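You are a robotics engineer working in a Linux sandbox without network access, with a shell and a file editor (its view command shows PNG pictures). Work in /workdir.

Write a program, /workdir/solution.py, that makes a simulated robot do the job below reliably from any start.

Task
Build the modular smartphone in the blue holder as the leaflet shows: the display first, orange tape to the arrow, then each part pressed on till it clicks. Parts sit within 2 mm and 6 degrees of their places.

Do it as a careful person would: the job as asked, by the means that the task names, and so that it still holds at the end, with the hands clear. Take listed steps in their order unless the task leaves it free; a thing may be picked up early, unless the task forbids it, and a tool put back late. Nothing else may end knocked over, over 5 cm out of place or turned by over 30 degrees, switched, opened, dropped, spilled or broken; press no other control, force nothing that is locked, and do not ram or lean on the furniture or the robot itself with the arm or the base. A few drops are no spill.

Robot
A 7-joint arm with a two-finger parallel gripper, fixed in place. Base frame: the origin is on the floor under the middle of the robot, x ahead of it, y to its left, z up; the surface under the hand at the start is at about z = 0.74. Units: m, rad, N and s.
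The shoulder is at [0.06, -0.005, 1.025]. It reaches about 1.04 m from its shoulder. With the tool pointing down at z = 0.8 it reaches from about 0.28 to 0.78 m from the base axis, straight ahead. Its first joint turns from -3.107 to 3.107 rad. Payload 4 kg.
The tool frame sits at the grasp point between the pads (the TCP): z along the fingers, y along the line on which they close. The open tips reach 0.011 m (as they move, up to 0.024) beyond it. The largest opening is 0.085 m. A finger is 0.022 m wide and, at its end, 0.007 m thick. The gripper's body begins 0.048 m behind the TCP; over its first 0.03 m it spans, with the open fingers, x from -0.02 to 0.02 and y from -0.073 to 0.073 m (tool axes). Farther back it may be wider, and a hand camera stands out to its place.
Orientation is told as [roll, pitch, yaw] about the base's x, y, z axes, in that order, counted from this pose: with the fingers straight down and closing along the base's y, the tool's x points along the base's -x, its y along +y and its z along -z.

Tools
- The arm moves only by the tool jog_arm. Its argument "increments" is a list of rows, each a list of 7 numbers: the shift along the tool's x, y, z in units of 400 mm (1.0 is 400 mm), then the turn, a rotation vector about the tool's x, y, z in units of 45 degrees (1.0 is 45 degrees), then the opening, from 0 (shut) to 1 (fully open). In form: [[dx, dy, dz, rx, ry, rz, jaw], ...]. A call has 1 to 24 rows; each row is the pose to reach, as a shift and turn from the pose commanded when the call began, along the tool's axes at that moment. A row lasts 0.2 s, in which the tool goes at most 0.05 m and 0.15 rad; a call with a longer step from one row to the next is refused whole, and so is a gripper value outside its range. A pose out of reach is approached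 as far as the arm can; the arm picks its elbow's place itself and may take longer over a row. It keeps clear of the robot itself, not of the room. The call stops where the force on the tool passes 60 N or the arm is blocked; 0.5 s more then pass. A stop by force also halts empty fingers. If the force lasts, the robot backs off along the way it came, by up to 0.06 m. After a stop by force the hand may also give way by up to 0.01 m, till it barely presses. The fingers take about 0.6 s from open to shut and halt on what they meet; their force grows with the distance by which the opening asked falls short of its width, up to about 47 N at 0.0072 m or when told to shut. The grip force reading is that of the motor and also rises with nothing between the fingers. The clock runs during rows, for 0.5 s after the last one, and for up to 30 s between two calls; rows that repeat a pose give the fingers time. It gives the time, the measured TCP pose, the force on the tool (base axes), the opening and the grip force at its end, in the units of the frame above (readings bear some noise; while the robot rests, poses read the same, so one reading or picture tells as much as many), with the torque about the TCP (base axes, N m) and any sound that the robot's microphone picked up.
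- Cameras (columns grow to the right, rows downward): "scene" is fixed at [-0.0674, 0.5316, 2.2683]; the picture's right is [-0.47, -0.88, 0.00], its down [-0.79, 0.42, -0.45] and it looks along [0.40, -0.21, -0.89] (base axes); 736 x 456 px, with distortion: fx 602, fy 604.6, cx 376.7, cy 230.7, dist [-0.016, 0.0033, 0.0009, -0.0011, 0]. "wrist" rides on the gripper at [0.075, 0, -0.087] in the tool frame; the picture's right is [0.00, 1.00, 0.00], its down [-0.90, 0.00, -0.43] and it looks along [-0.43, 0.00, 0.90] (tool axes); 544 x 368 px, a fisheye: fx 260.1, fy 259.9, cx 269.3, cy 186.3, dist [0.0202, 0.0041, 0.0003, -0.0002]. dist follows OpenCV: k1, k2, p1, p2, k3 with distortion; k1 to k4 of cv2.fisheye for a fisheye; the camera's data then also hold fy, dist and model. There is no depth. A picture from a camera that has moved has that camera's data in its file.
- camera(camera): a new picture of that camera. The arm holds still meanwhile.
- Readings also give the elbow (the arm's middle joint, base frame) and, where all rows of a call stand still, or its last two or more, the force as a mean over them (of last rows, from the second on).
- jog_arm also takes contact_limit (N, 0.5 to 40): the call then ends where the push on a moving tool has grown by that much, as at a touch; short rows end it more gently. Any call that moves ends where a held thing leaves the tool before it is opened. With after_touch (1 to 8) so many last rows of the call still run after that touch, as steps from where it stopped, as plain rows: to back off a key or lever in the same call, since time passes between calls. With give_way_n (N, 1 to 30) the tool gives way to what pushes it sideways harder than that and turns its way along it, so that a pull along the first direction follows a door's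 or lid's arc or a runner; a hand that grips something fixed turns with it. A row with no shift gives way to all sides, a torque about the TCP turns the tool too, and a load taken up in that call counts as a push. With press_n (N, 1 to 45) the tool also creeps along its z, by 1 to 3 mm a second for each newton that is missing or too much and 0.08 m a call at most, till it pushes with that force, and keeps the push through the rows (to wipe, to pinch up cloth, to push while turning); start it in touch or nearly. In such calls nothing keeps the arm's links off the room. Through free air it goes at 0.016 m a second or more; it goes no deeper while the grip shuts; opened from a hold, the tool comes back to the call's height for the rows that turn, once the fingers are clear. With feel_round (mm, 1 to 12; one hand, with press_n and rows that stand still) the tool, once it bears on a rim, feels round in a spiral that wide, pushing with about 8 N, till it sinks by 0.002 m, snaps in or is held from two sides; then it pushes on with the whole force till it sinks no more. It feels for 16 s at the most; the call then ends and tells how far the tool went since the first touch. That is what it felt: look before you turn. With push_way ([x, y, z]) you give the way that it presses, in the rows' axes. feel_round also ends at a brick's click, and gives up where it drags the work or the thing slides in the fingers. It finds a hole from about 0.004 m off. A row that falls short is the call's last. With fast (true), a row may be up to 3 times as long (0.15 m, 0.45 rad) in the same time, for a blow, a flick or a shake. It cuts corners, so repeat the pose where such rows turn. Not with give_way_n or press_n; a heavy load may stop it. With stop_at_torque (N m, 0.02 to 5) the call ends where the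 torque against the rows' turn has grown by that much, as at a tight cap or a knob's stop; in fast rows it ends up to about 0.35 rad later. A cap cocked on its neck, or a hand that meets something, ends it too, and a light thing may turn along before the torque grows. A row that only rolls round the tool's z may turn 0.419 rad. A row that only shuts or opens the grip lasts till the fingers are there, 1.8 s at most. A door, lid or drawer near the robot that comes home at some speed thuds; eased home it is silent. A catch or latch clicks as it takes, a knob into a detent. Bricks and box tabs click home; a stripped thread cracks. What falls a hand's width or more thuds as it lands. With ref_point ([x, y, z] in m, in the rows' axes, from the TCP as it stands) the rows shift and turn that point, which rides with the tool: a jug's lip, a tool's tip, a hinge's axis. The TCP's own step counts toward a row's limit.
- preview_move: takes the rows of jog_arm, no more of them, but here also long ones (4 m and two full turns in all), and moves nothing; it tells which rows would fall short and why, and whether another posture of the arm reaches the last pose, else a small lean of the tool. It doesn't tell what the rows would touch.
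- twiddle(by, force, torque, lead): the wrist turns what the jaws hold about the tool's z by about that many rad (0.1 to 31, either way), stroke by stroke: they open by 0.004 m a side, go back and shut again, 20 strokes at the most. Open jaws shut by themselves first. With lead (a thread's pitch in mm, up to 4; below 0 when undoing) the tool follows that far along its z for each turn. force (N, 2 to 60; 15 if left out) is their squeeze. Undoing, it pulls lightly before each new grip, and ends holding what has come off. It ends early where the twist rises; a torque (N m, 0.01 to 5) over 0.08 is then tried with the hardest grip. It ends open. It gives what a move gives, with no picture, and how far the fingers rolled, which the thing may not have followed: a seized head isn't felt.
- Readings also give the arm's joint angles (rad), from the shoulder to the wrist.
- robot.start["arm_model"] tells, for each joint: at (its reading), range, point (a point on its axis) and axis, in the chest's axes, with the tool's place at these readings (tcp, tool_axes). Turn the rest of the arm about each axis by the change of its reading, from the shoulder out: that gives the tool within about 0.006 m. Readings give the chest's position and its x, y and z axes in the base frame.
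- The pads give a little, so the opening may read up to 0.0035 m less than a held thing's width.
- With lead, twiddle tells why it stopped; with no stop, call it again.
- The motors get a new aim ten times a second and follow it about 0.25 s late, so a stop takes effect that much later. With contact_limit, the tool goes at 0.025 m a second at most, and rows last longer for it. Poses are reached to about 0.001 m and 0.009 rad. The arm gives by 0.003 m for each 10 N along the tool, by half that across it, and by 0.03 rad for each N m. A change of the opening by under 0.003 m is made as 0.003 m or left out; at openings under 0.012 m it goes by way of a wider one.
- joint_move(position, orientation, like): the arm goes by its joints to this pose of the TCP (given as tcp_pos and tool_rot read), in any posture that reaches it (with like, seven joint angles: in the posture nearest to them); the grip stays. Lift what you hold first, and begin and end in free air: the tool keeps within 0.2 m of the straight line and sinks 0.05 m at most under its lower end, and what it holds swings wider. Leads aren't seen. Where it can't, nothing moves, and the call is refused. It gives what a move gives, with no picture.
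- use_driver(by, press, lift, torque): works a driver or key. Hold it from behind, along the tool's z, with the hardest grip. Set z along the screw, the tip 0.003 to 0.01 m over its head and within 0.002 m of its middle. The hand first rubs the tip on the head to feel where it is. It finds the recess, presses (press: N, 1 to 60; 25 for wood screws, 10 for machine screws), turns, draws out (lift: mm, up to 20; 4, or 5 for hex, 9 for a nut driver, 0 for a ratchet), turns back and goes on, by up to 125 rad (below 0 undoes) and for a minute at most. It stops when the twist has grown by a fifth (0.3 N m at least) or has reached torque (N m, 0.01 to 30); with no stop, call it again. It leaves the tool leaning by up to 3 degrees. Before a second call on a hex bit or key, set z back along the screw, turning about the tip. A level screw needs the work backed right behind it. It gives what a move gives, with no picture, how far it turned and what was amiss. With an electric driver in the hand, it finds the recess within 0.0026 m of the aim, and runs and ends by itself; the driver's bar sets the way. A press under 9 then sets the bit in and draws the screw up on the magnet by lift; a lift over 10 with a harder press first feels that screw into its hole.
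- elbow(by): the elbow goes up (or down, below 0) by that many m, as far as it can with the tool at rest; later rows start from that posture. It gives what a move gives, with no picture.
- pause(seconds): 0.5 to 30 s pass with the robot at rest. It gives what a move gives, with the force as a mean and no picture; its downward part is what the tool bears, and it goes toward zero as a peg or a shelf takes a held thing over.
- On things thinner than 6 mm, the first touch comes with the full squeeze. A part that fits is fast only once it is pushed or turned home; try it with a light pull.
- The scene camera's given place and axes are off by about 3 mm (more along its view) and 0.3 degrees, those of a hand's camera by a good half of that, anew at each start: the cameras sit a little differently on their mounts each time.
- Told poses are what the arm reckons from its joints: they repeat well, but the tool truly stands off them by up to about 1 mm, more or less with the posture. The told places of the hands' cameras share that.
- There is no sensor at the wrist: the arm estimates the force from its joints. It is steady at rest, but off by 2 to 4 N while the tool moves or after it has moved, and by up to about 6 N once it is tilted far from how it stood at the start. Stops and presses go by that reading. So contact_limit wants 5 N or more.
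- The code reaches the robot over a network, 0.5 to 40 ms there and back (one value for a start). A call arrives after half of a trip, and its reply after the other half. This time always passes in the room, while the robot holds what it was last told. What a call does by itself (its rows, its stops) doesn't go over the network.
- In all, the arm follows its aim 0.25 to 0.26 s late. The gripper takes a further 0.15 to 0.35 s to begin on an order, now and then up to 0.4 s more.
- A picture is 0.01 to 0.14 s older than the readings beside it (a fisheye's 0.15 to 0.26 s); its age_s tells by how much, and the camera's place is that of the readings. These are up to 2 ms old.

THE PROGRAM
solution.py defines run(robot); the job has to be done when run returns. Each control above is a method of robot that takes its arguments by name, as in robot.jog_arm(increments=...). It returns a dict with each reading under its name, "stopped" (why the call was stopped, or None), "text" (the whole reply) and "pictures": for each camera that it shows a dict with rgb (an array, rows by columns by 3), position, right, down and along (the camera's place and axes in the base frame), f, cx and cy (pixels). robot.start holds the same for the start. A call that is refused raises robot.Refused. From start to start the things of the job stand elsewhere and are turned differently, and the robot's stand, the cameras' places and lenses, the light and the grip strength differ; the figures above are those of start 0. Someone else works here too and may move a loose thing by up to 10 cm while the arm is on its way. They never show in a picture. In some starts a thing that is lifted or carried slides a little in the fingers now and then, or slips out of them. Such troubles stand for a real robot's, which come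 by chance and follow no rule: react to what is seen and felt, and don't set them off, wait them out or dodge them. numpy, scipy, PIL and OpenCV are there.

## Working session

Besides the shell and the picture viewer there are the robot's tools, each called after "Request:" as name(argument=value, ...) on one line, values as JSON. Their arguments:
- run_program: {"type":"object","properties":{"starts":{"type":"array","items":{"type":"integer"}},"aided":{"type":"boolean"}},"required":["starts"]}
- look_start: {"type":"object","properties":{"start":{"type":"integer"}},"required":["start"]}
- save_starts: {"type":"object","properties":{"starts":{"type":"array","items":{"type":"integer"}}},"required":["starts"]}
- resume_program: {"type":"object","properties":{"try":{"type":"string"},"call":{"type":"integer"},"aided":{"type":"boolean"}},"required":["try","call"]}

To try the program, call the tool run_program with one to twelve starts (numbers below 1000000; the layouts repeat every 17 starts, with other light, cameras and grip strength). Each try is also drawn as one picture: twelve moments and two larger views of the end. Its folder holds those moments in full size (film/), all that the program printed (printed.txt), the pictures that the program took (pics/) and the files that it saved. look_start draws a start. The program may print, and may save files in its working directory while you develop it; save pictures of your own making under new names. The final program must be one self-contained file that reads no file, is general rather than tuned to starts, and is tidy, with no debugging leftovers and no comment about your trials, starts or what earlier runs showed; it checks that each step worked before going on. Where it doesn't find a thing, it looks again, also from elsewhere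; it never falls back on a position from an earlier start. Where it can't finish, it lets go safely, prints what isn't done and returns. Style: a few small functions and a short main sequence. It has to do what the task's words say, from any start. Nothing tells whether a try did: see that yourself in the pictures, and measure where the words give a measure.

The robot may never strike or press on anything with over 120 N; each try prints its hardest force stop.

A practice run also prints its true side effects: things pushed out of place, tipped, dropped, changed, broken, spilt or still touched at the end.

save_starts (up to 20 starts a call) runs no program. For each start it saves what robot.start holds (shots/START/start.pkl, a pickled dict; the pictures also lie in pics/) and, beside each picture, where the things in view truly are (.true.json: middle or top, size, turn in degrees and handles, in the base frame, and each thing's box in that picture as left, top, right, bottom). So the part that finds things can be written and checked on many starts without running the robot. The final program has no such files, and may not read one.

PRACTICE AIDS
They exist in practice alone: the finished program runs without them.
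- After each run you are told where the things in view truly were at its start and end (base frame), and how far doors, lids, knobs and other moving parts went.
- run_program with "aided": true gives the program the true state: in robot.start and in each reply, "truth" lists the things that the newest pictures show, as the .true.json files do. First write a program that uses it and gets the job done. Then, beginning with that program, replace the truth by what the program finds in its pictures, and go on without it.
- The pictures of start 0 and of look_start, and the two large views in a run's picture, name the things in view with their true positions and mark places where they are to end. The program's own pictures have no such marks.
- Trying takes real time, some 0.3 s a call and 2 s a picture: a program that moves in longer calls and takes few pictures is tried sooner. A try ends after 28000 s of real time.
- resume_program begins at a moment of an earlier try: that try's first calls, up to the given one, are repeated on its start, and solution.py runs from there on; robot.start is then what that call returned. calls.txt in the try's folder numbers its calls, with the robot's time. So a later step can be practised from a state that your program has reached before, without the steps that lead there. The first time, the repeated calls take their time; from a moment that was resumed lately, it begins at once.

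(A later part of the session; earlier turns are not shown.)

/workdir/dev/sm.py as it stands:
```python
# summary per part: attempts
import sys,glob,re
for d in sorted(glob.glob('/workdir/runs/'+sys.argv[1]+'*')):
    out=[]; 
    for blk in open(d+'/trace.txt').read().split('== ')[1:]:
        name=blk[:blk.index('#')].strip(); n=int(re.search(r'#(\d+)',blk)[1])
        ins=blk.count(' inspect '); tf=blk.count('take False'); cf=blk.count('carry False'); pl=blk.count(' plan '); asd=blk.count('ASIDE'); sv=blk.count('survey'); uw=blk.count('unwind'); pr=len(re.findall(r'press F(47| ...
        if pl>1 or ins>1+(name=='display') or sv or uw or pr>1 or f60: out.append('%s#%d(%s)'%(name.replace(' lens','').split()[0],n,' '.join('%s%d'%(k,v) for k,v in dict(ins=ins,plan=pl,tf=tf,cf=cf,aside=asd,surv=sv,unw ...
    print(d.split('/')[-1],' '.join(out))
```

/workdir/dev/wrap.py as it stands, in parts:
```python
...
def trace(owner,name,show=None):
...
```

Request:
run_program(starts=[51,52,53,50], aided=true)

```text
start 51: the program ran to its end; ended at 2152 s after 1883 calls; force stops 0; side effects: none; picture: runs/038_start51/film.png
truly, at the start (base frame, m): display module middle [0.536, 0.43, 0.753], turned -88.0 degrees; core frame middle [0.631, 0.434, 0.754], turned -88.0 degrees; speaker module middle [0.6, 0.082, 0.755], turned -90.0 degrees; charging port module middle [0.6, 0.03, 0.755], turned -90.0 degrees; vibration motor middle [0.601, -0.022, 0.755], turned -90.0 degrees; module bracket middle [0.776, -0.072, 0.754], turned -90.0 degrees; logic board middle [0.541, 0.316, 0.753], turned -88.0 degrees; processor shield middle [0.601, -0.074, 0.754], turned -90.0 degrees; radio shield middle [0.655, 0.082, 0.754], turned -90.0 degrees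; sim holder middle [0.655, 0.031, 0.754], turned -90.0 degrees; wide camera middle [0.656, -0.021, 0.754], turned -90.0 degrees; zoom camera middle [0.656, -0.074, 0.754], turned -90.0 degrees; earpiece module middle [0.71, 0.083, 0.754], turned -90.0 degrees; slim battery middle [0.636, 0.32, 0.755], turned -88.0 degrees; charging coil middle [0.731, 0.324, 0.754], turned -88.0 degrees; teal back shell middle [0.726, 0.437, 0.755], turned -88.0 degrees
truly, at the end (base frame, m): display module middle [0.685, 0.195, 0.757], turned -90.0 degrees; core frame middle [0.685, 0.195, 0.761], turned -90.0 degrees; teal back shell middle [0.685, 0.195, 0.766], turned -90.0 degrees; camera bezel middle [0.694, 0.14, 0.773], turned -90.0 degrees; lens ring middle [0.702, 0.14, 0.777], turned -133.0 degrees; lens ring middle [0.506, 0.044, 0.742], turned -18.0 degrees; module parts board middle [0.696, 0.004, 0.748], turned -90.0 degrees; phone leaflet middle [0.938, 0.194, 0.873], turned -90.0 degrees; housing parts board middle [0.633, 0.394, 0.749], turned -88.0 degrees; spares board middle [0.66, -0.275, 0.749], turned -90.0 degrees
Stopped: the first lens ring could not be fitted. Not fitted: first lens ring, second lens ring
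calls 1883 snaps 16 pops 0 last first lens ring real 1786 cpu 197

start 52: the program ran to its end; ended at 2784 s after 2379 calls; force stops 1, the hardest at 60 N; side effects: none; picture: runs/038_start52/film.png
truly, at the start (base frame, m): display module middle [0.468, 0.382, 0.753], turned -89.0 degrees; core frame middle [0.563, 0.383, 0.754], turned -89.0 degrees; speaker module middle [0.458, 0.005, 0.755], turned -82.0 degrees; charging port module middle [0.465, -0.046, 0.755], turned -82.0 degrees; vibration motor middle [0.472, -0.098, 0.755], turned -82.0 degrees; module bracket middle [0.653, -0.125, 0.754], turned -82.0 degrees; logic board middle [0.47, 0.268, 0.753], turned -89.0 degrees; processor shield middle [0.48, -0.149, 0.754], turned -82.0 degrees; radio shield middle [0.512, 0.013, 0.754], turned -82.0 degrees; sim holder middle [0.52, -0.038, 0.754], turned -82.0 degrees; wide camera middle [0.527, -0.09, 0.754], turned -82.0 degrees; zoom camera middle [0.534, -0.141, 0.754], turned -82.0 degrees; earpiece module middle [0.567, 0.021, 0.754], turned -82.0 degrees; slim battery middle [0.565, 0.269, 0.755], turned -89.0 degrees; charging coil middle [0.66, 0.27, 0.754], turned -89.0 degrees; teal back shell middle [0.658, 0.384, 0.755], turned -89.0 degrees
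truly, at the end (base frame, m): display module middle [0.585, 0.145, 0.757], turned -90.0 degrees; core frame middle [0.585, 0.145, 0.761], turned -90.0 degrees; teal back shell middle [0.585, 0.145, 0.766], turned -90.0 degrees; camera bezel middle [0.595, 0.09, 0.773], turned -90.0 degrees; lens ring middle [0.587, 0.09, 0.776], turned -178.0 degrees; lens ring middle [0.603, 0.09, 0.776], turned 136.0 degrees; module parts board middle [0.563, -0.059, 0.748], turned -82.0 degrees; phone leaflet middle [0.836, 0.205, 0.873], turned -87.0 degrees; housing parts board middle [0.563, 0.343, 0.749], turned -89.0 degrees; spares board middle [0.56, -0.325, 0.749], turned -90.0 degrees
calls 2379 snaps 18 pops 0 last second lens ring real 2308 cpu 217

start 53: the program ran to its end; ended at 2226 s after 1898 calls; force stops 0; side effects: none; picture: runs/038_start53/film.png
truly, at the start (base frame, m): display module middle [0.557, 0.301, 0.753], turned -90.0 degrees; core frame middle [0.652, 0.3, 0.754], turned -90.0 degrees; speaker module middle [0.527, -0.106, 0.755], turned -90.0 degrees; charging port module middle [0.526, -0.158, 0.755], turned -90.0 degrees; vibration motor middle [0.526, -0.21, 0.755], turned -90.0 degrees; module bracket middle [0.701, -0.263, 0.754], turned -90.0 degrees; logic board middle [0.556, 0.187, 0.753], turned -90.0 degrees; processor shield middle [0.526, -0.262, 0.754], turned -90.0 degrees; sim holder middle [0.581, -0.158, 0.754], turned -90.0 degrees; wide camera middle [0.581, -0.21, 0.754], turned -90.0 degrees; zoom camera middle [0.581, -0.262, 0.754], turned -90.0 degrees; earpiece module middle [0.637, -0.106, 0.754], turned -90.0 degrees; slim battery middle [0.651, 0.186, 0.755], turned -90.0 degrees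; charging coil middle [0.746, 0.186, 0.754], turned -90.0 degrees; teal back shell middle [0.747, 0.3, 0.755], turned -90.0 degrees; camera bezel middle [0.701, -0.185, 0.754], turned -90.0 degrees
truly, at the end (base frame, m): display module middle [0.685, 0.045, 0.757], turned -90.0 degrees; core frame middle [0.685, 0.045, 0.761], turned -90.0 degrees; teal back shell middle [0.685, 0.045, 0.766], turned -90.0 degrees; camera bezel middle [0.694, -0.01, 0.773], turned -90.0 degrees; lens ring middle [0.703, -0.01, 0.777], turned 164.0 degrees; module parts board middle [0.621, -0.184, 0.748], turned -90.0 degrees; phone leaflet middle [0.928, 0.101, 0.873], turned -91.0 degrees; housing parts board middle [0.651, 0.26, 0.749], turned -90.0 degrees; spares board middle [0.66, -0.425, 0.749], turned -90.0 degrees
Stopped: the first lens ring could not be fitted. Not fitted: first lens ring, second lens ring
calls 1898 snaps 17 pops 1 last first lens ring real 1850 cpu 194

start 50: the program ran to its end; ended at 2429 s after 2162 calls; force stops 0; side effects: none; picture: runs/038_start50/film.png
truly, at the start (base frame, m): display module middle [0.465, 0.447, 0.753], turned -90.0 degrees; core frame middle [0.56, 0.447, 0.754], turned -90.0 degrees; speaker module middle [0.474, 0.07, 0.755], turned -86.0 degrees; charging port module middle [0.477, 0.019, 0.755], turned -86.0 degrees; vibration motor middle [0.481, -0.033, 0.755], turned -86.0 degrees; module bracket middle [0.659, -0.074, 0.754], turned -86.0 degrees; logic board middle [0.465, 0.333, 0.753], turned -90.0 degrees; processor shield middle [0.484, -0.085, 0.754], turned -86.0 degrees; radio shield middle [0.529, 0.074, 0.754], turned -86.0 degrees; sim holder middle [0.532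, 0.022, 0.754], turned -86.0 degrees; wide camera middle [0.536, -0.03, 0.754], turned -86.0 degrees; zoom camera middle [0.539, -0.082, 0.754], turned -86.0 degrees; earpiece module middle [0.584, 0.078, 0.754], turned -86.0 degrees; slim battery middle [0.56, 0.333, 0.755], turned -90.0 degrees; charging coil middle [0.655, 0.333, 0.754], turned -90.0 degrees; teal back shell middle [0.655, 0.447, 0.755], turned -90.0 degrees
truly, at the end (base frame, m): display module middle [0.585, 0.195, 0.757], turned -90.0 degrees; core frame middle [0.585, 0.195, 0.761], turned -90.0 degrees; teal back shell middle [0.585, 0.195, 0.766], turned -90.0 degrees; camera bezel middle [0.594, 0.14, 0.773], turned -90.0 degrees; lens ring middle [0.602, 0.14, 0.777], turned 152.0 degrees; housing parts board middle [0.56, 0.407, 0.749], turned -90.0 degrees; phone leaflet middle [0.823, 0.216, 0.873], turned -90.0 degrees; module parts board middle [0.574, -0.001, 0.748], turned -86.0 degrees; teal thumb cap middle [0.59, 0.595, 0.751], turned -90.0 degrees; pink game button middle [0.535, 0.595, 0.753], turned -90.0 degrees; direction pad middle [0.48, 0.595, 0.753], turned -90.0 degrees; purple game button middle [0.535, 0.644, 0.753], turned -90.0 degrees; orange stick module middle [0.48, 0.644, 0.754], turned -90.0 degrees
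EXC ^^^^
  File "solution.py", line 1259, in call
    if ST['n']>2600 or ST['n']-ST.get('n0',0)>(1300 if 'ring' in str(ST['part']) else 500): raise RuntimeError('cap')
                                                                                            ^^^^^^^^^^^^^^^^^^^^^^^^^
RuntimeError: cap

calls 2162 snaps 16 pops 0 last first lens ring real 1964 cpu 244
```

```bash
cd /workdir && python3 dev/sm.py 038; cat > dev/rg.py <<'E'
import sys,glob,re
for d in sorted(glob.glob('/workdir/runs/'+sys.argv[1]+'*')):
    T=open(d+'/trace.txt').read()
    if '== first' not in T: continue
    print(d[-7:]); s=''
    for l in T[T.index('== first'):].split('\n'):
        t=l.strip()
        if t.startswith('correct_aim'):
            print(s); v=re.findall(r'\[.*?\]',t); s='  aim %s ring %s yaw %s'%(v[0][:-5],v[1],[round((y+22.5)%45-22.5) for y in eval(v[2])])
        elif t.startswith('plan'): s+=' '+' '.join(re.findall(r'@\[.*?\]',t))+(' ASIDE' if 'ASIDE' in t else '')
        elif t.startswith('take F') or t.startswith('carry F'): s+=' '+t[:11]
        elif re.match('press F(50|6) ',t): s+=' '+t[6:t.index('|')]
        elif ' snap ' in t or ' pop ' in t or '60 N' in t: s+=' SNAP' if ' snap ' in t else ' POP/60'
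        elif t.startswith('=='): s+='\n'+t
    print(s)
E
python3 dev/rg.py 038 | tr -s ' ' | cut -c1-140
```

```text
038_start50 logic#343(ins2 plan1 hard1) first#861(ins56 plan15 tf2 aside2 surv2 unw2 hard12)
038_start51 vibration#173(ins3 plan1 hard2) logic#384(ins3 plan1 hard1) charging#734(ins2 plan1 hard1) first#919(ins20 plan16 hard15)
038_start52 vibration#194(ins2 plan1 hard2 F601) first#865(ins15 plan14 aside3 unw2 hard11) second#1700(ins16 plan12 tf4 aside3 unw1 hard8)
038_start53 vibration#179(ins2 plan1 hard2) back#763(ins2 plan1 hard2) first#899(ins18 plan16 hard15)
start50

== first lens ring #861 t=1010
 aim [0. 0 ring [-124.2 0.9 -33. ] yaw [-10] @[0, 278] @[0, 180]
 aim [0.2 0. ring [0.3 0.3 2. ] yaw [-17] F6 -> 0.8 F50 -> 0.1 @[0, 188] @[0, 180]
 aim [0.3 0.1 ring [0.6 0.4 1.9] yaw [19] F6 -> 1.0 F50 -> 0.2 @[0, 188] @[0, 180]
 aim [0.3 0.2 ring [0.3 0.4 1.9] yaw [12] F6 -> 1.0 F50 -> 0.1 @[0, 188] @[0, 180]
 aim [0.1 0.3 ring [1.1 0.4 1.8] yaw [5] F6 -> 0.9 F50 -> 0.1 @[0, 188] @[0, 180]
 aim [0. 0.3 ring [1. 0.7 2. ] yaw [-3] F6 -> 0.9 F50 -> 0.3 @[0, 188] @[0, 180]
 aim [0.2 0.3 ring [-0.1 0.3 2. ] yaw [-14] F6 -> 0.9 F50 -> 0.1 @[0, 188] @[0, 180]
 aim [0.5 0.3 ring [-0.3 0.8 1.9] yaw [-20] F6 -> 0.8 F50 -> 0.1 @[0, 188] @[0, 180]
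 aim [0.5 0.3 ring [ 36.6 -11.3 -25.5] yaw [] @[0, 178] @[57, 251] ASIDE take False 
 aim [0.5 0.3 ring [ 32.1 -10.3 -35. ] yaw [] @[0, 180] @[57, 251] ASIDE take False 
 aim [0.3 0.2 ring [1. 0.6 1.7] yaw [18] F6 -> 1.0 F50 -> 0.4 @[0, 188] @[0, 180]
 aim [0.4 0.4 ring [0.6 0.4 1.9] yaw [10] F6 -> 1.0 F50 -> 0.1 @[0, 188] @[0, 180]
 aim [0.3 0.3 ring [0.4 0.7 1.9] yaw [-4] F6 -> 0.9 F50 -> 0.1 @[0, 188] @[0, 180]
 aim [0.4 0.5 ring [0.4 0.4 2.1] yaw [-11] F6 -> 0.9 F50 -> 0.3 @[0, 188] @[0, 180]
 aim [0.4 0.4 ring [0.3 0.6 1.9] yaw [-19] F6 -> 1.0 F50 -> 0.2 @[0, 188] @[0, 180]
start51

== first lens ring #919 t=1095
 aim [0. 0 ring [ 21.4 -270.4 -33. ] yaw [3] @[0, 187] @[0, 180]
 aim [ 0.2 -0. ring [-0.2 0.2 2.1] yaw [-6] F6 -> 1.2 F50 -> 1.1 @[0, 187] @[0, 180]
 aim [0. 0.1 ring [ 0.3 -0. 2. ] yaw [-13] F6 -> 1.2 F50 -> 1.4 @[0, 187] @[0, 180]
 aim [0.2 0.3 ring [-0.1 -0.2 2. ] yaw [-22] F6 -> 1.3 F50 -> 1.0 @[0, 187] @[0, 180]
 aim [0.2 0.3 ring [0.3 0.4 2. ] yaw [13] F6 -> 0.9 F50 -> 1.0 @[0, 187] @[0, 180]
 aim [0.3 0.5 ring [-0. -0.2 2.3] yaw [5] F6 -> 1.2 F50 -> 1.1 @[0, 187] @[0, 180]
 aim [0.3 0.3 ring [0.4 0.4 2.3] yaw [-6] F6 -> 1.0 F50 -> 1.1 @[0, 187] @[0, 180]
 aim [0.2 0.4 ring [ 0.3 -0. 2.2] yaw [-14] F6 -> 0.9 F50 -> 1.1 @[0, 187] @[0, 180]
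 aim [-0. 0.4 ring [0.7 0. 2.1] yaw [-21] F6 -> 1.0 F50 -> 1.0 @[0, 187] @[0, 180]
 aim [0.1 0.5 ring [0.1 0.2 2.2] yaw [17] F6 -> 1.1 F50 -> 1.3 @[0, 187] @[0, 180]
 aim [0.3 0.6 ring [-0.4 -0. 2.2] yaw [5] F6 -> 1.0 F50 -> 1.0 @[0, 187] @[0, 180]
 aim [0.1 0.4 ring [0.3 0.3 1.9] yaw [-8] F6 -> 1.1 F50 -> 1.1 @[0, 187] @[0, 180]
 aim [0.2 0.3 ring [-0.1 0.4 2. ] yaw [-20] F6 -> 1.1 F50 -> 1.2 @[0, 187] @[0, 180]
 aim [0. 0.4 ring [0.8 0.1 2.1] yaw [18] F6 -> 1.1 F50 -> 1.0 @[0, 187] @[0, 180]
 aim [0.2 0.5 ring [-0.9 0.2 1.9] yaw [16] F6 -> 1.1 F50 -> 1.2 @[0, 187] @[0, 180]
 aim [0.1 0.5 ring [0.5 0.2 2.1] yaw [10] F6 -> 0.9 F50 -> 1.2 @[0, 187] @[0, 180]
start52

== first lens ring #865 t=1034
 aim [0. 0 ring [-86.2 16.7 -33.6] yaw [] @[57, 155] @[-33, 335] ASIDE
 aim [0. 0 ring [-120.1 53.5 -32.9] yaw [] @[57, 138] @[-33, 335] ASIDE
 aim [0. 0 ring [-130.2 54.3 -29.1] yaw [] @[0, 155] @[57, 245] ASIDE
 aim [0. 0 ring [-127.9 50.7 -33.1] yaw [] @[0, 187] @[0, 180]
 aim [0.1 0. ring [-0.2 0.2 1.8] yaw [] F6 -> 1.1 F50 -> 0.3 @[0, 187] @[0, 180]
 aim [0.1 0.2 ring [0.4 0.1 2. ] yaw [] F6 -> 1.1 F50 -> 0.2 @[0, 187] @[0, 180]
 aim [-0.1 0.2 ring [0.9 0.6 2.2] yaw [] F6 -> 1.1 F50 -> 0.1 @[0, 187] @[0, 180]
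 aim [0.1 0.4 ring [-0.3 0.4 2. ] yaw [] F6 -> 1.1 F50 -> 0.2 @[0, 187] @[0, 180]
 aim [0.2 0.6 ring [0. 0.5 1.9] yaw [] F6 -> 1.3 F50 -> 0.3 @[0, 187] @[0, 180]
 aim [0.3 0.8 ring [-0.1 0.6 2. ] yaw [] F6 -> 1.0 F50 -> 0.1 @[0, 187] @[0, 180]
 aim [0.1 0.8 ring [1.1 0.8 2.1] yaw [] F6 -> 1.2 F50 -> 0.4 @[0, 187] @[0, 180]
 aim [0.3 0.8 ring [-0.3 0.9 2.1] yaw [] F6 -> 1.1 F50 -> 0.3 @[0, 187] @[0, 180]
 aim [0.2 0.7 ring [0.7 1.2 2. ] yaw [] F6 -> 1.2 F50 -> 0.4 @[0, 187] @[0, 180]
 aim [0.4 0.8 ring [-0.2 1. 2.2] yaw [] F6 -> 1.2 F50 -> 0.4 @[0, 187] @[0, 180]
 aim [0.2 0.8 ring [0.8 0.9 1.9] yaw [] F6 -> 1.3 SNAP F50 -> 0.0 
== second lens ring #1700 t=1994
 aim [0.2 0.8 ring [ 99.8 -4.5 -32.9] yaw [] @[0, 277] @[0, 180]
 aim [0.4 0.8 ring [-0.2 1.1 1.9] yaw [] F6 -> 0.8 F50 -> 0.2 @[10, 322] @[10, 180]
 aim [0.5 0.9 ring [0.2 0.8 2. ] yaw [] F6 -> 0.9 F50 -> 0.3 @[10, 277] @[10, 180] take False 
 aim [0.5 0.9 ring [ 0.6 15.1 -1.1] yaw [] @[0, 248] @[0, 245] ASIDE take False 
 aim [0.5 0.9 ring [ 0.5 15.2 -1.2] yaw [] @[0, 140] @[0, 245] ASIDE take False 
 aim [0.5 0.9 ring [ 0.1 16.8 1.7] yaw [] @[0, 230] @[57, 245] ASIDE
 aim [0.5 0.9 ring [-111.3 55.3 -32.8] yaw [] @[0, 232] @[0, 180]
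 aim [0.4 0.9 ring [0.7 0.9 2. ] yaw [] F6 -> 1.1 F50 -> 0.5 @[10, 322] @[10, 180]
 aim [0.5 0.8 ring [0.4 1.3 1.9] yaw [] F6 -> 1.1 F50 -> 0.3 @[10, 322] @[10, 180]
 aim [0.7 0.9 ring [0. 0.9 1.7] yaw [] F6 -> 1.0 F50 -> 0.5 @[10, 322] @[10, 180]
 aim [0.9 0.8 ring [-0. 1.2 1.9] yaw [] F6 -> 1.0 F50 -> 0.4 @[10, 322] @[10, 180]
 aim [1.2 0.9 ring [-0.1 1. 2. ] yaw [] F6 -> 1.0 F50 -> 0.3 @[10, 277] @[10, 180] take False 
 aim [1.3 0.9 ring [0.4 1.2 2.1] yaw [] F6 -> 1.1 SNAP F50 -> -0.3 
start53

== first lens ring #899 t=1115
 aim [0. 0 ring [-134.9 -4.3 -33. ] yaw [-10] @[0, 233] @[0, 180]
 aim [0.1 0.1 ring [-0.4 -0.3 1.7] yaw [-17] F6 -> 0.7 F50 -> 0.8 @[0, 188] @[0, 180]
 aim [0. 0 ring [0.3 0.1 1.7] yaw [18] F6 -> 0.8 F50 -> 0.7 @[0, 188] @[0, 180]
 aim [-0.1 0. ring [0.2 0.1 1.7] yaw [11] F6 -> 0.8 F50 -> 1.1 @[0, 188] @[0, 180]
 aim [-0.3 0.2 ring [ 0.2 -0. 1.6] yaw [4] F6 -> 0.6 F50 -> 0.8 @[0, 188] @[0, 180]
 aim [-0.1 0.3 ring [-0.5 0.1 1.8] yaw [-4] F6 -> 0.8 F50 -> 0.7 @[0, 188] @[0, 180]
 aim [-0.3 0.4 ring [0.5 0.2 1.9] yaw [-11] F6 -> 0.8 F50 -> 0.8 @[0, 188] @[0, 180]
 aim [-0.1 0.4 ring [-1. 0.2 1.6] yaw [21] F6 -> 0.8 F50 -> 0.8 @[0, 188] @[0, 180]
 aim [-0.2 0.4 ring [0.3 0.2 1.8] yaw [14] F6 -> 0.7 F50 -> 1.0 @[0, 188] @[0, 180]
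 aim [-0.4 0.3 ring [0.3 0.3 1.7] yaw [-2] F6 -> 0.6 F50 -> 0.8 @[0, 188] @[0, 180]
 aim [-0.3 0.5 ring [-0.1 0.2 1.6] yaw [-10] F6 -> 0.8 F50 -> 0.8 @[0, 188] @[0, 180]
 aim [-0.1 0.6 ring [-0.4 0.3 1.7] yaw [-18] F6 -> 0.7 F50 -> 0.8 @[0, 188] @[0, 180]
 aim [-0.4 0.6 ring [0.5 0.5 1.7] yaw [17] F6 -> 0.9 F50 -> 0.9 @[0, 188] @[0, 180]
 aim [-0.2 0.6 ring [-1. 0.4 1.7] yaw [10] F6 -> 0.8 F50 -> 0.9 @[0, 188] @[0, 180]
 aim [-0.3 0.8 ring [0.5 0.2 1.9] yaw [0] F6 -> 0.9 F50 -> 0.9 @[0, 188] @[0, 180]
 aim [-0.1 0.9 ring [-0.9 0.1 1.8] yaw [-8] F6 -> 0.7 F50 -> 0.9 @[0, 188] @[0, 180]
```

```bash
cd /workdir && for r in 50 51 52 53; do echo $r; grep " snap " runs/038_start$r/trace.txt | sed 's/.*, \([0-9.]*\)\]$/\1/' | tr '\n' ' '; echo; done; grep -B3 -A3 "true \[-\?\(0\|45\|90\|135\|180\).0\]" runs/038_start53/trace.txt | cut -c1-150 | head -20; grep -A14 "== vib" runs/038_start51/trace.txt | cut -c1-150;  grep -A9 "== vib" runs/038_start53/trace.txt | cut -c1-150; grep -B2 -A1 " snap " runs/038_start52/trace.txt | tail -9 | cut -c1-150
```

```text
50
41.8 15.9 14.6 13.7 15.2 27.3 15.0 14.2 5.8 10.0 10.1 16.5 17.9 26.2 31.7 31.0 
51
38.8 8.5 10.4 23.3 8.6 28.9 9.4 5.8 6.1 14.2 13.3 11.2 15.7 23.1 35.7 27.6 
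52
40.6 30.6 14.0 18.7 14.0 24.5 14.7 10.1 13.9 14.3 10.5 10.5 12.8 20.3 32.3 15.3 9.8 12.8 
53
33.9 1.4 9.6 9.3 26.6 7.2 22.9 12.6 16.3 12.0 9.2 16.2 8.5 9.7 7.3 32.0 21.8 
    press F5 -> 1.4 | [-0.6 0.2 1.7]0 [-0.3 0.1 1.5]2 [-0.2 0.1 1.4]4 [-0.2 -0.  1.6]0
    rival_mark 0.00
   inspect #1776 at [702. -10. 776.] -> 0.60 [702.2 -10.5 777.7] y96.4 t0 err [-0.8 -0.5  0.7] y-83.6 (tilt 0)
   correct_aim [-0.3  0.8  0. ] ring [0.5 0.2 1.9] true [-180.0]
    press F6 -> 0.9 | [0. 0.2 1.2]0 [0.2 0.1 1. ]2 [0.2 0.1 0.9]5 [0.1 0.2 1.2]1
     #1809 install/press_home/press t=2125 stopped in row 2: the arm was blocked; the commanded pose is now the measured one  [702.7 -10.7 803. ] [-0.
    press F50 -> 0.9 | [0.4 0.2 0. ]42 [0.3 0.2 0. ]42 [0.4 -0. -0.1]45 [0.5 -0.4 0.9]1
== vibration motor #173 t=214
   inspect #173 at [600. -23. 754.] -> 0.82 [600.1 -23.2 755.3] y15.4 t0 err [-0.9 -1.2  0.3] y-74.6 (tilt 0)
   plan [600, -23, 778]@[0, 187] -> [667, 248, 786]@[0, 180] w12 
   take True e [ 1.  -0.1  0.3] w 12.1 F 31
   carry True w 12.1 F 31
    press F5 -> 2.4 | [0.5 -0.1 2.5]2 [0.3 -0.3 2.5]4 [0. 0. 2.4]6 [-0.2 -0.3 2.6]0
     #216 install/put_in/press t=261 stopped in row 2: the arm was blocked (hand on something outside); the commanded pose is now the measured one  [6
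    press F47 -> -0.3 | [-0.1 -0.3 -0.6]15 [0.7 -0.1 -0.5]16 [0.8 0. -0.6]26 [0.4 0.3 -0.3]2
    rival_mark 0.20
   inspect #218 at [667. 248. 763.] -> 0.46 [666.5 246.7 765.7] y-23.5 t0 err [-0.5 -1.3 -0.3] y73.5 (tilt 0)
    rival_mark 0.23
   inspect #227 at [667. 247. 766.] -> 0.47 [666.4 246.7 765.9] y-17.1 t0 err [-0.6 -1.3 -0.1] y79.9 (tilt 0)
    press F6 -> 1.4 | [0.6 0.6 1.7]3 [0. 0.4 1.6]6 [0. 0.4 1.4]8 [-0.4 0.1 1.8]0
     #254 install/press_home/press t=310  snap [668.4 248.5 791. ] [2.2, 1.9, 8.5]
    press F50 -> 0.5 | [1. 0.1 1.5]6 [1.2 0.1 0.5]8 [1.1 0.1 0.5]8 [-0.3 0.1 0.6]0
== vibration motor #179 t=229
   inspect #179 at [ 526. -213.  750.] -> 0.83 [ 526.  -210.   755.4] y175.2 t0 err [-0.   0.   0.4] y85.2 (tilt 0)
   plan [526, -210, 778]@[0, 188] -> [667, 99, 787]@[0, 180] w12 
   take True e [ 0.3 -0.5  0.2] w 12.0 F 35
   carry True w 12.0 F 35
    press F5 -> 1.9 | [-0.3 0.3 2. ]3 [0. -0.1 2. ]4 [0.2 -0.2 1.9]8 [-0.3 0.  2. ]1
     #229 install/put_in/press t=282  pop [667.5  99.4 786.1] [-2.5, 0.5, 51.7]
     #230 install/put_in/press t=284  snap [667.2  99.2 786.4] [1.4, 0.0, 1.4]
    press F47 -> -0.9 | [0.1 0.2 -0.9]21 [0.4 0. -0.9]42 [0.2 0.2 -0.9]51 [-0.1 0. -0.6]1
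    rival_mark 0.23
   correct_aim [0.2 0.8 0. ] ring [0.8 0.9 1.9] true []
    press F6 -> 1.3 | [0.2 0.1 1.5]2 [0.4 -0.  1.4]4 [0.6 0.1 1.3]7 [-0.1 -0.  1.6]1
     #1697 install/press_home/press t=1990  snap [602.2  88.8 801.8] [-1.0, -1.7, 9.8]
    press F50 -> 0.0 | [0.4 0.1 1.2]6 [0. -0. 0.]9 [0. 0.1 0. ]9 [0.2 0.1 0.3]2
--
   correct_aim [1.3 0.9 0. ] ring [0.4 1.2 2.1] true []
    press F6 -> 1.1 | [0.2 0.1 1.3]2 [0.5 0.1 1.1]6 [0.5 0. 1.1]7 [-0.2 -0.2 1.5]0
     #2374 install/press_home/press t=2776  snap [586.2  88.9 801.5] [-2.5, 0.5, 12.8]
    press F50 -> -0.3 | [0. -0.2 0.8]10 [0.  0. -0.3]12 [0.  0. -0.3]12 [0. 0. 0.2]0
```

```bash
cd /workdir && wc -l src/*.py dev/wrap.py && cat src/i_task.py
```

```text
  113 src/a_geometry.py
  141 src/b_pictures.py
  237 src/c_shapes.py
   42 src/d_parts.py
  142 src/e_hand.py
   84 src/f_holder.py
  198 src/g_bench.py
  114 src/h_grips.py
  175 src/i_task.py
   74 dev/wrap.py
 1320 total
# ---------------------------------------------------------------- fitting the parts

ATTEMPTS = 16
ON_RIM = 2.8 * MM
SNAP_FORCE = 47


def take(bench, part, pose, way):
    """Grip a part, feeling for the ground first if it lies on the table or a mat. Gives how far the tool is then off the
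    planned grip, or None if the fingers could not get round the part or don't hold it."""
    hand, goal = bench.hand, way.take
    lowest = goal.place(hand_hull(way.width))[:, 2].min()
    bottom, top = pose.centre[2] + np.array([-1, 1]) * part.shape.half_height(pose.axes)
    over = goal.moved(UP * (max(top, 0.76) + 4 * MM - lowest))
    hand.opening = way.width + 8 * MM
    if not bench.travel(Pose(at_height(over.centre, max(TRAVEL, over.centre[2])), over.axes)):
        return None
    hand.go(over.moved(UP * 2 * MM), step=0.012)
    hand.settle(over)
    if not hand.go(goal.moved(UP * MM), step=1.2 * MM, contact_limit=7):
        if hand.pose.centre[2] - goal.centre[2] > top - lowest - 1.5 * MM:
            return None
        hand.go(hand.pose.moved(UP * MM))
    ground = 0
    if not bench.on_stand(part, pose) and not bench.on_holder(pose.centre, 0):
        touch = goal.moved(UP * (bottom - goal.place(hand_hull(hand.opening))[:, 2].min()))
        ground = hand.press(touch, 5, deepest=2.5 * MM)
        ground = ground if ground > -2.5 * MM else -0.5 * MM
    hand.settle(goal.moved(UP * ground))
    hand.set_opening(way.width - (4 if part.thin else 8) * MM)
    if hand.holds(way.width):
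        return Pose(hand.pose.within(goal.moved(UP * min(ground, 0.5 * MM))).centre * [1, 0, 1], np.eye(3))


def carry(bench, part, held, way):
    """Bring the held part, low over the bench, to just over where it is put; False if it was lost on the way."""
    hand = bench.hand
    corners = np.vstack([held.place(box(part.shape.size)), hand_hull(way.width)])
    pitches = np.linspace(tool_angles(way.take)[1], tool_angles(way.put)[1], 9)
    if np.linalg.norm(way.take.turn_to(way.put)) > 0.3:
        pitches = np.linspace(min(*pitches, 0), max(*pitches, 0), 9)
    hang = max(-(corners @ tool_axes([0, pitch, 0])[2]).min() for pitch in pitches)
    height = bench.pad.centre[2] + max(0.018, part.seat[2] * MM + 0.008) + hang
    now = hand.pose
    stages = [(Pose(at_height(now.centre, max(height, now.centre[2] + 0.008)), now.axes), 0.012),
              (Pose(at_height(way.put.centre, height), way.put.axes), 0.02), (way.put.moved(UP * 0.008), 0.005)]
    for goal, step in stages:
        arrived = bench.travel(goal, step)
        if not hand.holds(way.width):
            return False
        if not arrived:
            raise Unfinished(f'the arm could not bring the {part.name} to its place')
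    hand.settle(way.put.moved(UP * 0.0075))
    return hand.holds(way.width)


def release(hand):
    hand.set_opening(hand.reply['gripper_width'] + 6 * MM)
    hand.rise(TRAVEL)


def press_home(bench, part):
    """Press the part that lies in its seat with the shut fingertips."""
    hand, seat = bench.hand, bench.seat(part)
    top = seat.centre + UP * (part.shape.layers[0].top * MM - part.shape.size[2] / 2)
    goals = [grip_at(top, seat.yaw + side, pitch, 0, centred(pitch, 0.2 * MM)) for side, pitch in grid([0, np.pi], np.arange(0, 0.5, 0.1))]
    goal = min(goals, key=lambda tool: bench.risk(tool, 0) - tool.tilt + 0.01 * np.linalg.norm(hand.pose.turn_to(tool)))
    hand.opening = 0
    hand.travel(Pose(at_height(goal.centre, TRAVEL), goal.axes))
    hand.go(goal.moved(UP * 0.01), step=0.01)
    hand.settle(goal.moved(UP * 0.007))
    snaps = hand.snaps
    if hand.press(goal, 6) < 4 * MM and hand.snaps == snaps:
        hand.press(goal, SNAP_FORCE + 3)
    hand.rise(TRAVEL)


def put_in(bench, part, way):
    """Lower the held part into its seat and press it home; a lens ring is left to be looked at first."""
    hand, snaps = bench.hand, bench.hand.snaps
    height = hand.press(way.put, 5, deepest=MM)
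    if not part.thin and part.shape is not RING and hand.snaps == snaps and hand.holds(way.width):
        hand.press(way.put, SNAP_FORCE if height < ON_RIM else 12, deepest=MM)
    release(hand)
    if part.thin and part.clicks and hand.snaps == snaps and height < ON_RIM:
        press_home(bench, part)


def move(bench, part, pose, failed):
    """Take a part and put it in its seat, or aside; gives about how it lies afterwards."""
    hand, way = bench.hand, plan(bench, part, pose, failed)
    offset = take(bench, part, pose, way)
    if offset is None:
        failed.append(way.take)
        release(hand)
        return pose
    failed.clear()
    bench.emptied.append(pose.centre)
    held, way = pose.within(way.take.carrying(offset)), way._replace(put=way.put.carrying(offset))
    if not carry(bench, part, held, way):
        lost = hand.pose.carrying(held)
        release(hand)
        return lost
    if way.seats:
        put_in(bench, part, way)
    else:
        hand.press(way.put.moved(UP * MM), 4, deepest=0)
        release(hand)
    return way.put.carrying(held)


def sits(part, pose, seat):
    """Whether a part lies in its seat, though perhaps not yet pressed home."""
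    inner = pose.within(seat)
    turn = 0 if part.shape.round else wrap(inner.yaw, np.pi if part.turnable else 2 * np.pi)
    return apart(inner.centre, STILL) < 1.6 * MM and abs(inner.centre[2]) < ON_RIM and abs(turn) < 0.08 and inner.tilt < 0.1


def correct_aim(bench, part, pose):
    """No ribs guide a lens ring, so the aim is corrected by how far it is seen to lie off its place on the bezel."""
    seat = bench.seat(BEZEL)
    seen = fit(Shape(4, BEZEL.shape.layers[0]), seat, bench.close, LYING)
    error = (pose.centre - seen.centre) - (bench.seat(part).centre - seat.centre)
    if apart(error, STILL) < 2.5 * MM:
        bench.aim = at_height(bench.aim - 0.5 * error, 0).clip(-1.5 * MM, 1.5 * MM)


def find(bench, part, near):
    """Locate a part. One that was stood on its edge looks much the same from both sides, so it faces as it was put."""
    pose = bench.locate(part, near)
    if near and abs(pose.axes[2, 2]) < 0.5 and pose.axes[:, 2] @ near.axes[:, 2] < -0.5:
        return pose.moved(STILL, UP * np.pi)
    return pose


def install(bench, part):
    """Fit a part, from wherever it lies, till it is heard to click or, if it has no catch, seen to sit.
    If something is heard to pop out, the parts before it are pressed again too."""
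    hand, near, failed = bench.hand, None, []
    clicks, pops = hand.clicks, hand.pops
    for _ in range(ATTEMPTS):
        pose = find(bench, part, near)
        if part.shape is RING:
            correct_aim(bench, part, pose)
        if sits(part, pose, bench.seat(part)):
            if not part.clicks:
                return
            for loose in PARTS[bench.fitted:0:-1][:3 if hand.pops > pops else 1]:
                press_home(bench, loose)
                if hand.clicks > clicks:
                    return
        near = move(bench, part, pose, failed)
        if hand.clicks > clicks:
            return
    raise Unfinished(f'the {part.name} could not be fitted')


def put_down(hand):
    """Lower whatever the hand holds till it touches something, and let go."""
    if hand.reply['grasp_force'] > 4 and hand.reply['gripper_width'] > 3 * MM:
        hand.go(Pose(at_height(hand.pose.centre, TABLE), hand.pose.axes), step=2 * MM, contact_limit=7)
    release(hand)


def run(robot):
    hand, bench = Hand(robot), None
    try:
        bench = Bench(hand)
        for part in PARTS:
            install(bench, part)
            bench.fitted += 1
    except (Unfinished, robot.Refused) as problem:
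        print(f'Stopped: {problem}. Not fitted:', ', '.join(part.name for part in PARTS[bench.fitted if bench else 0:]))
    put_down(hand)
    hand.rise(0.9)
```

```bash
cd /workdir && cat src/e_hand.py src/d_parts.py
```

```text
# ---------------------------------------------------------------- the hand

class Unfinished(Exception):
    """The job cannot be carried on."""


class Hand:
    """Moves the tool by base-frame poses, takes pictures, and keeps the latest readings."""

    def __init__(self, robot):
        self.robot, self.reply = robot, robot.start
        self.opening, self.snaps, self.pops = OPEN, 0, 0
        self.mount, self.gains, self.offsets = np.zeros(6), None, []

    @property
    def pose(self):
        offset = np.mean(self.offsets, 0) if self.offsets else 0
        return Pose(np.array(self.reply['tcp_pos']) + offset, tool_axes(self.reply['tool_rot']))

    @property
    def push(self):
        return self.reply['wrist_force'][2]

    @property
    def clicks(self):
        """How many parts have been heard to snap in and stay in."""
        return self.snaps - self.pops

    def holds(self, width):
        return self.reply['grasp_force'] > 4 and -4 * MM < self.reply['gripper_width'] - width < 1.5 * MM

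    def note(self, reply):
        """Keep a reply's readings and count the parts heard to snap in and to pop out; False if its move was stopped."""
        self.reply = {**self.reply, **reply}
        self.snaps += str(reply.get('heard')).count('snap')
        self.pops += str(reply.get('heard')).count('pop')
        return not reply['stopped']

    def look(self):
        self.note(self.robot.pause(seconds=0.5))
        self.note(self.robot.camera(camera='wrist'))
        data = self.reply['pictures']['wrist']
        if self.gains is None:
            self.gains = white_balance(data['rgb'])
        picture = Picture(data, self.mount, self.gains, self.reply['gripper_width'])
        self.offsets.append(picture.tool.centre - self.reply['tcp_pos'])
        return picture

    def jog(self, steps, **options):
        """Run (shift, turn) steps, given in base axes from the present pose; False if they were stopped."""
        axes = self.pose.axes
        rows = [[*(shift @ axes / 0.4), *(turn @ axes / (np.pi / 4)), self.opening / OPEN] for shift, turn in steps]
        return self.note(self.robot.jog_arm(increments=np.array(rows).tolist(), **options))

    def set_opening(self, opening):
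        self.opening = float(np.clip(opening, 0, OPEN))
        self.jog([(STILL, STILL)] * 3)

    def go(self, goal, step=0.04, **options):
        """Move in a straight line, by so much a row; False if the move was stopped."""
        for _ in range(8):
            now = self.pose
            shift, start, swing = goal.centre - now.centre, tool_angles(now), tool_angles(goal) - tool_angles(now)
            count = int(max(np.linalg.norm(shift) / step, np.abs(swing).sum() / 0.14)) + 1
            shares = np.minimum(np.arange(1, min(count + 1, 24) + 1) / count, 1)
            steps = [(shift * s, now.turn_to(Pose(None, tool_axes(start + swing * s)))) for s in shares]
            if not self.jog(steps, **options):
                return False
            if count <= 24 and np.linalg.norm(goal.centre - self.pose.centre) < 4 * MM and np.abs(self.pose.turn_to(goal)).max() < 0.03:
                return True
        return False

    def unwind(self):
        """Bring the arm into its usual posture, high over the bench."""
        self.rise(0.88)
        self.note(self.robot.joint_move(position=[0.52, 0.12, 1.06], orientation=[0, 0.2, np.pi], like=[0.2, 0.3, 0, 1.2, 0, 1.3, 0]))

    def travel(self, goal, step=0.04):
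        """Move through free air. The tool is levelled for a wide turn, lest the wrist flip, and a stuck arm is unwound."""
        for attempt in range(3):
            (_, pitch, yaw), (_, last_pitch, last_yaw) = tool_angles(self.pose), tool_angles(goal)
            stages = [goal]
            if abs(last_yaw - yaw) > 0.35 and max(abs(pitch), abs(last_pitch)) > 0.4:
                middle = at_height((self.pose.centre + goal.centre) / 2, max(self.pose.centre[2], goal.centre[2]))
                middle -= at_height(middle - SHOULDER, 0) * max(0, 1 - 0.66 / apart(middle, SHOULDER))
                stages[:0] = [Pose(middle, tool_axes([0, 0, turn])) for turn in (yaw, last_yaw)]
            if all(self.go(stage, step) for stage in stages):
                return True
            if 'left the tool' in str(self.reply['stopped']) and self.reply['grasp_force'] < 4:
                break
            if attempt == 1 or not self.reply['stopped']:
                self.unwind()
        return False

    def settle(self, goal):
        """Take up the joints' slack till the tool stands at the goal, or bears on something."""
        rest = self.push
        for _ in range(7):
            shift, turn = (goal.centre - self.pose.centre).clip(-0.02, 0.02), self.pose.turn_to(goal).clip(-0.1, 0.1)
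            if np.abs(shift).max() < 0.4 * MM and np.abs(turn).max() < 0.007 or self.push > rest + 7:
                break
            self.jog([(0.8 * shift, 0.6 * turn * (np.abs(turn) > 0.004))])

    def rise(self, height):
        """Go straight up till the TCP is at least this high."""
        now = self.pose
        return now.centre[2] > height - 2 * MM or self.go(Pose(at_height(now.centre, height), now.axes), step=0.012)

    def bear_down(self, goal, force, deepest=1.5 * MM):
        """Go down on a goal's line and push straight, against the arm's give, till a click, this force or this depth
        under the goal. Gives the step that takes the push off again."""
        arms = [goal.centre - SHOULDER, goal.centre - self.reply['elbow']]
        bends = [np.cross(arm, UP) / 1300 for arm in arms]
        give = sum(np.cross(bend, arm) for bend, arm in zip(bends, arms)) + 0.0003 * UP
        rest, snaps, aim, load = self.push, self.snaps, self.pose.centre[2], 0
        for _ in range(60):
            height, push = self.pose.centre[2], self.push - rest
            if push > force or height < goal.centre[2] - deepest or self.snaps > snaps:
                break
            stride = give[2] * np.clip((force - push) / 3, 2.5, 6)
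            aim -= stride
            more = (max(0, (height - aim - stride / 2) / give[2]) if push > 2.5 else 0) - load
            shift = -give * more if load + more else 0.5 * (goal.centre - self.pose.centre)
            load += more
            if not self.jog([(at_height(shift, -stride), -sum(bends) * more)] * 2):
                return STILL, STILL
        if self.snaps > snaps:
            self.jog([(STILL, STILL)] * 3)
        return at_height(give * load, max(self.pose.centre[2] - aim, 0)), sum(bends) * load

    def ease_off(self, shift, turn):
        if not self.reply['stopped']:
            self.jog([(shift * share, turn * share) for share in (0.3, 0.6, 0.85, 1, 1)])

    def press(self, goal, force, deepest=1.5 * MM):
        """Bear down and ease off; gives the height over the goal at which the push ended."""
        back = self.bear_down(goal, force, deepest)
        height = self.pose.centre[2] - goal.centre[2]
        self.ease_off(*back)
        return height


# ---------------------------------------------------------------- the holder and the parts, as the leaflet shows them

HOLDER = Shape(16, Layer('blue', 170, 96, 6.4, top=8), Layer('black', 122, 48, 4.3, bottom=8, top=16),
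               *(disc('grey', 6.25, u, v, top=9.1) for u, v in grid([-78, 78], [-41, 41])))
ARROW = grid([74.5, 76, 77.5], [-1.5, 0, 1.5], [0]) * MM
TAPE = Layer('orange', 14, 30, 0.3, 50)
SOCKETS = [Layer(colour, 4, 6, 0.3, u, v)
           for colour, u, v in [('purple', 12.8, 17), ('gold', 12.8, 1), ('red', 12.8, -16), ('copper', -12.8, -2)]]
RING = Shape(4, disc('black', 13.6), disc('light', 11.4), disc('glass', 8.2))

# seat: the place of the part's underside, in mm from the middle of the pad's top, u towards the arrow.
# across: the part's axis along which the jaws close. tips: the fingertips' height over its underside (mm).
# thin: it is gripped lightly and pressed home only after it has been let go.
Part = namedtuple('Part', 'name shape seat across tips turnable thin clicks', defaults=[True, False, True])
PARTS = [
    Part('display', Shape(2.7, Layer('black', 134, 60, 7), Layer('slate', 120, 50, 2), TAPE), (0, 0, 0), 1, -2,
         turnable=False, thin=True, clicks=False),
    Part('core frame', Shape(4.6, Layer('grey', 134, 60, 7, top=2.3), TAPE, Layer('copper', 59, 9, 0.3, -10)), (0, 0, 2.7), 1, -2,
         turnable=False, thin=True),
    Part('vibration motor', Shape(6, disc('grey', 12), disc('red', 7.6)), (-54, -18, 5), 0, 1.5),
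    Part('charging port', Shape(6, Layer('blue', 16, 14, 0.8), Layer('grey', 6.4, 8.4, 0.3, -4.8)), (-54, -2, 5), 0, 1.5, turnable=False),
    Part('speaker', Shape(6, Layer('black', 16, 16, 1.2)), (-54, 16, 5), 0, 1.5),
    Part('module bracket', Shape(5, Layer('grey', 18, 53.5, 0.5, bottom=3.5, top=4.8)), (-54, 0, 8), 0, -0.7),
    Part('logic board', Shape(3, Layer('green', 41, 52, 0.8, top=1.6), *SOCKETS), (42.7, 0, 5), 1, -2, turnable=False, thin=True),
    Part('SIM holder', Shape(5, Layer('grey', 12, 14, 0.8), Layer('gold', 8, 10, 0.3)), (29.9, -17, 7), 0, 0.5),
    Part('radio shield', Shape(5, Layer('copper', 12, 9, 0.8)), (29.9, -2, 7), 0, 0.5),
    Part('processor shield', Shape(5, Layer('grey', 12, 18, 0.8)), (29.9, 15, 7), 0, 0.5),
    Part('earpiece', Shape(5, Layer('red', 12, 16, 0.8), Layer('grey', 7, 12.5, 2)), (55.5, -16, 7), 0, 0.5),
    Part('zoom camera', Shape(5, Layer('gold', 12, 11, 0.8), disc('dark', 8.2)), (55.5, 1, 7), 0, 0.5),
    Part('wide camera', Shape(5, Layer('purple', 12, 14, 0.8), disc('dark', 9.4)), (55.5, 17, 7), 0, 0.5),
    Part('battery', Shape(6, Layer('grey', 56, 42, 1), Layer('gold', 4, 41, 0.3, 26)), (-10, 0, 5), 1, 1.5, turnable=False),
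    Part('charging coil', Shape(5, Layer('black', 40, 45.6, 0.5, bottom=3.5), disc('copper', 36.4), disc('dark', 15)), (-12, 0, 8), 1, 0),
    Part('back shell', Shape(10, Layer('teal', 134, 60, 7), disc('dark', 8.5, 55.5, 17), disc('dark', 8.5, 55.5, 1)), (0, 0, 5), 1, 3,
         turnable=False),
    Part('camera bezel', Shape(4, Layer('grey', 17, 33, 3, top=3), disc('dark', 9, 0, 8), disc('dark', 9, 0, -8)), (55.5, 9, 15), 0, -2,
         thin=True),
    Part('first lens ring', RING, (55.5, 17, 18), 0, -0.3),
    Part('second lens ring', RING, (55.5, 1, 18), 0, -0.3),
]
BEZEL = PARTS[-3]
```

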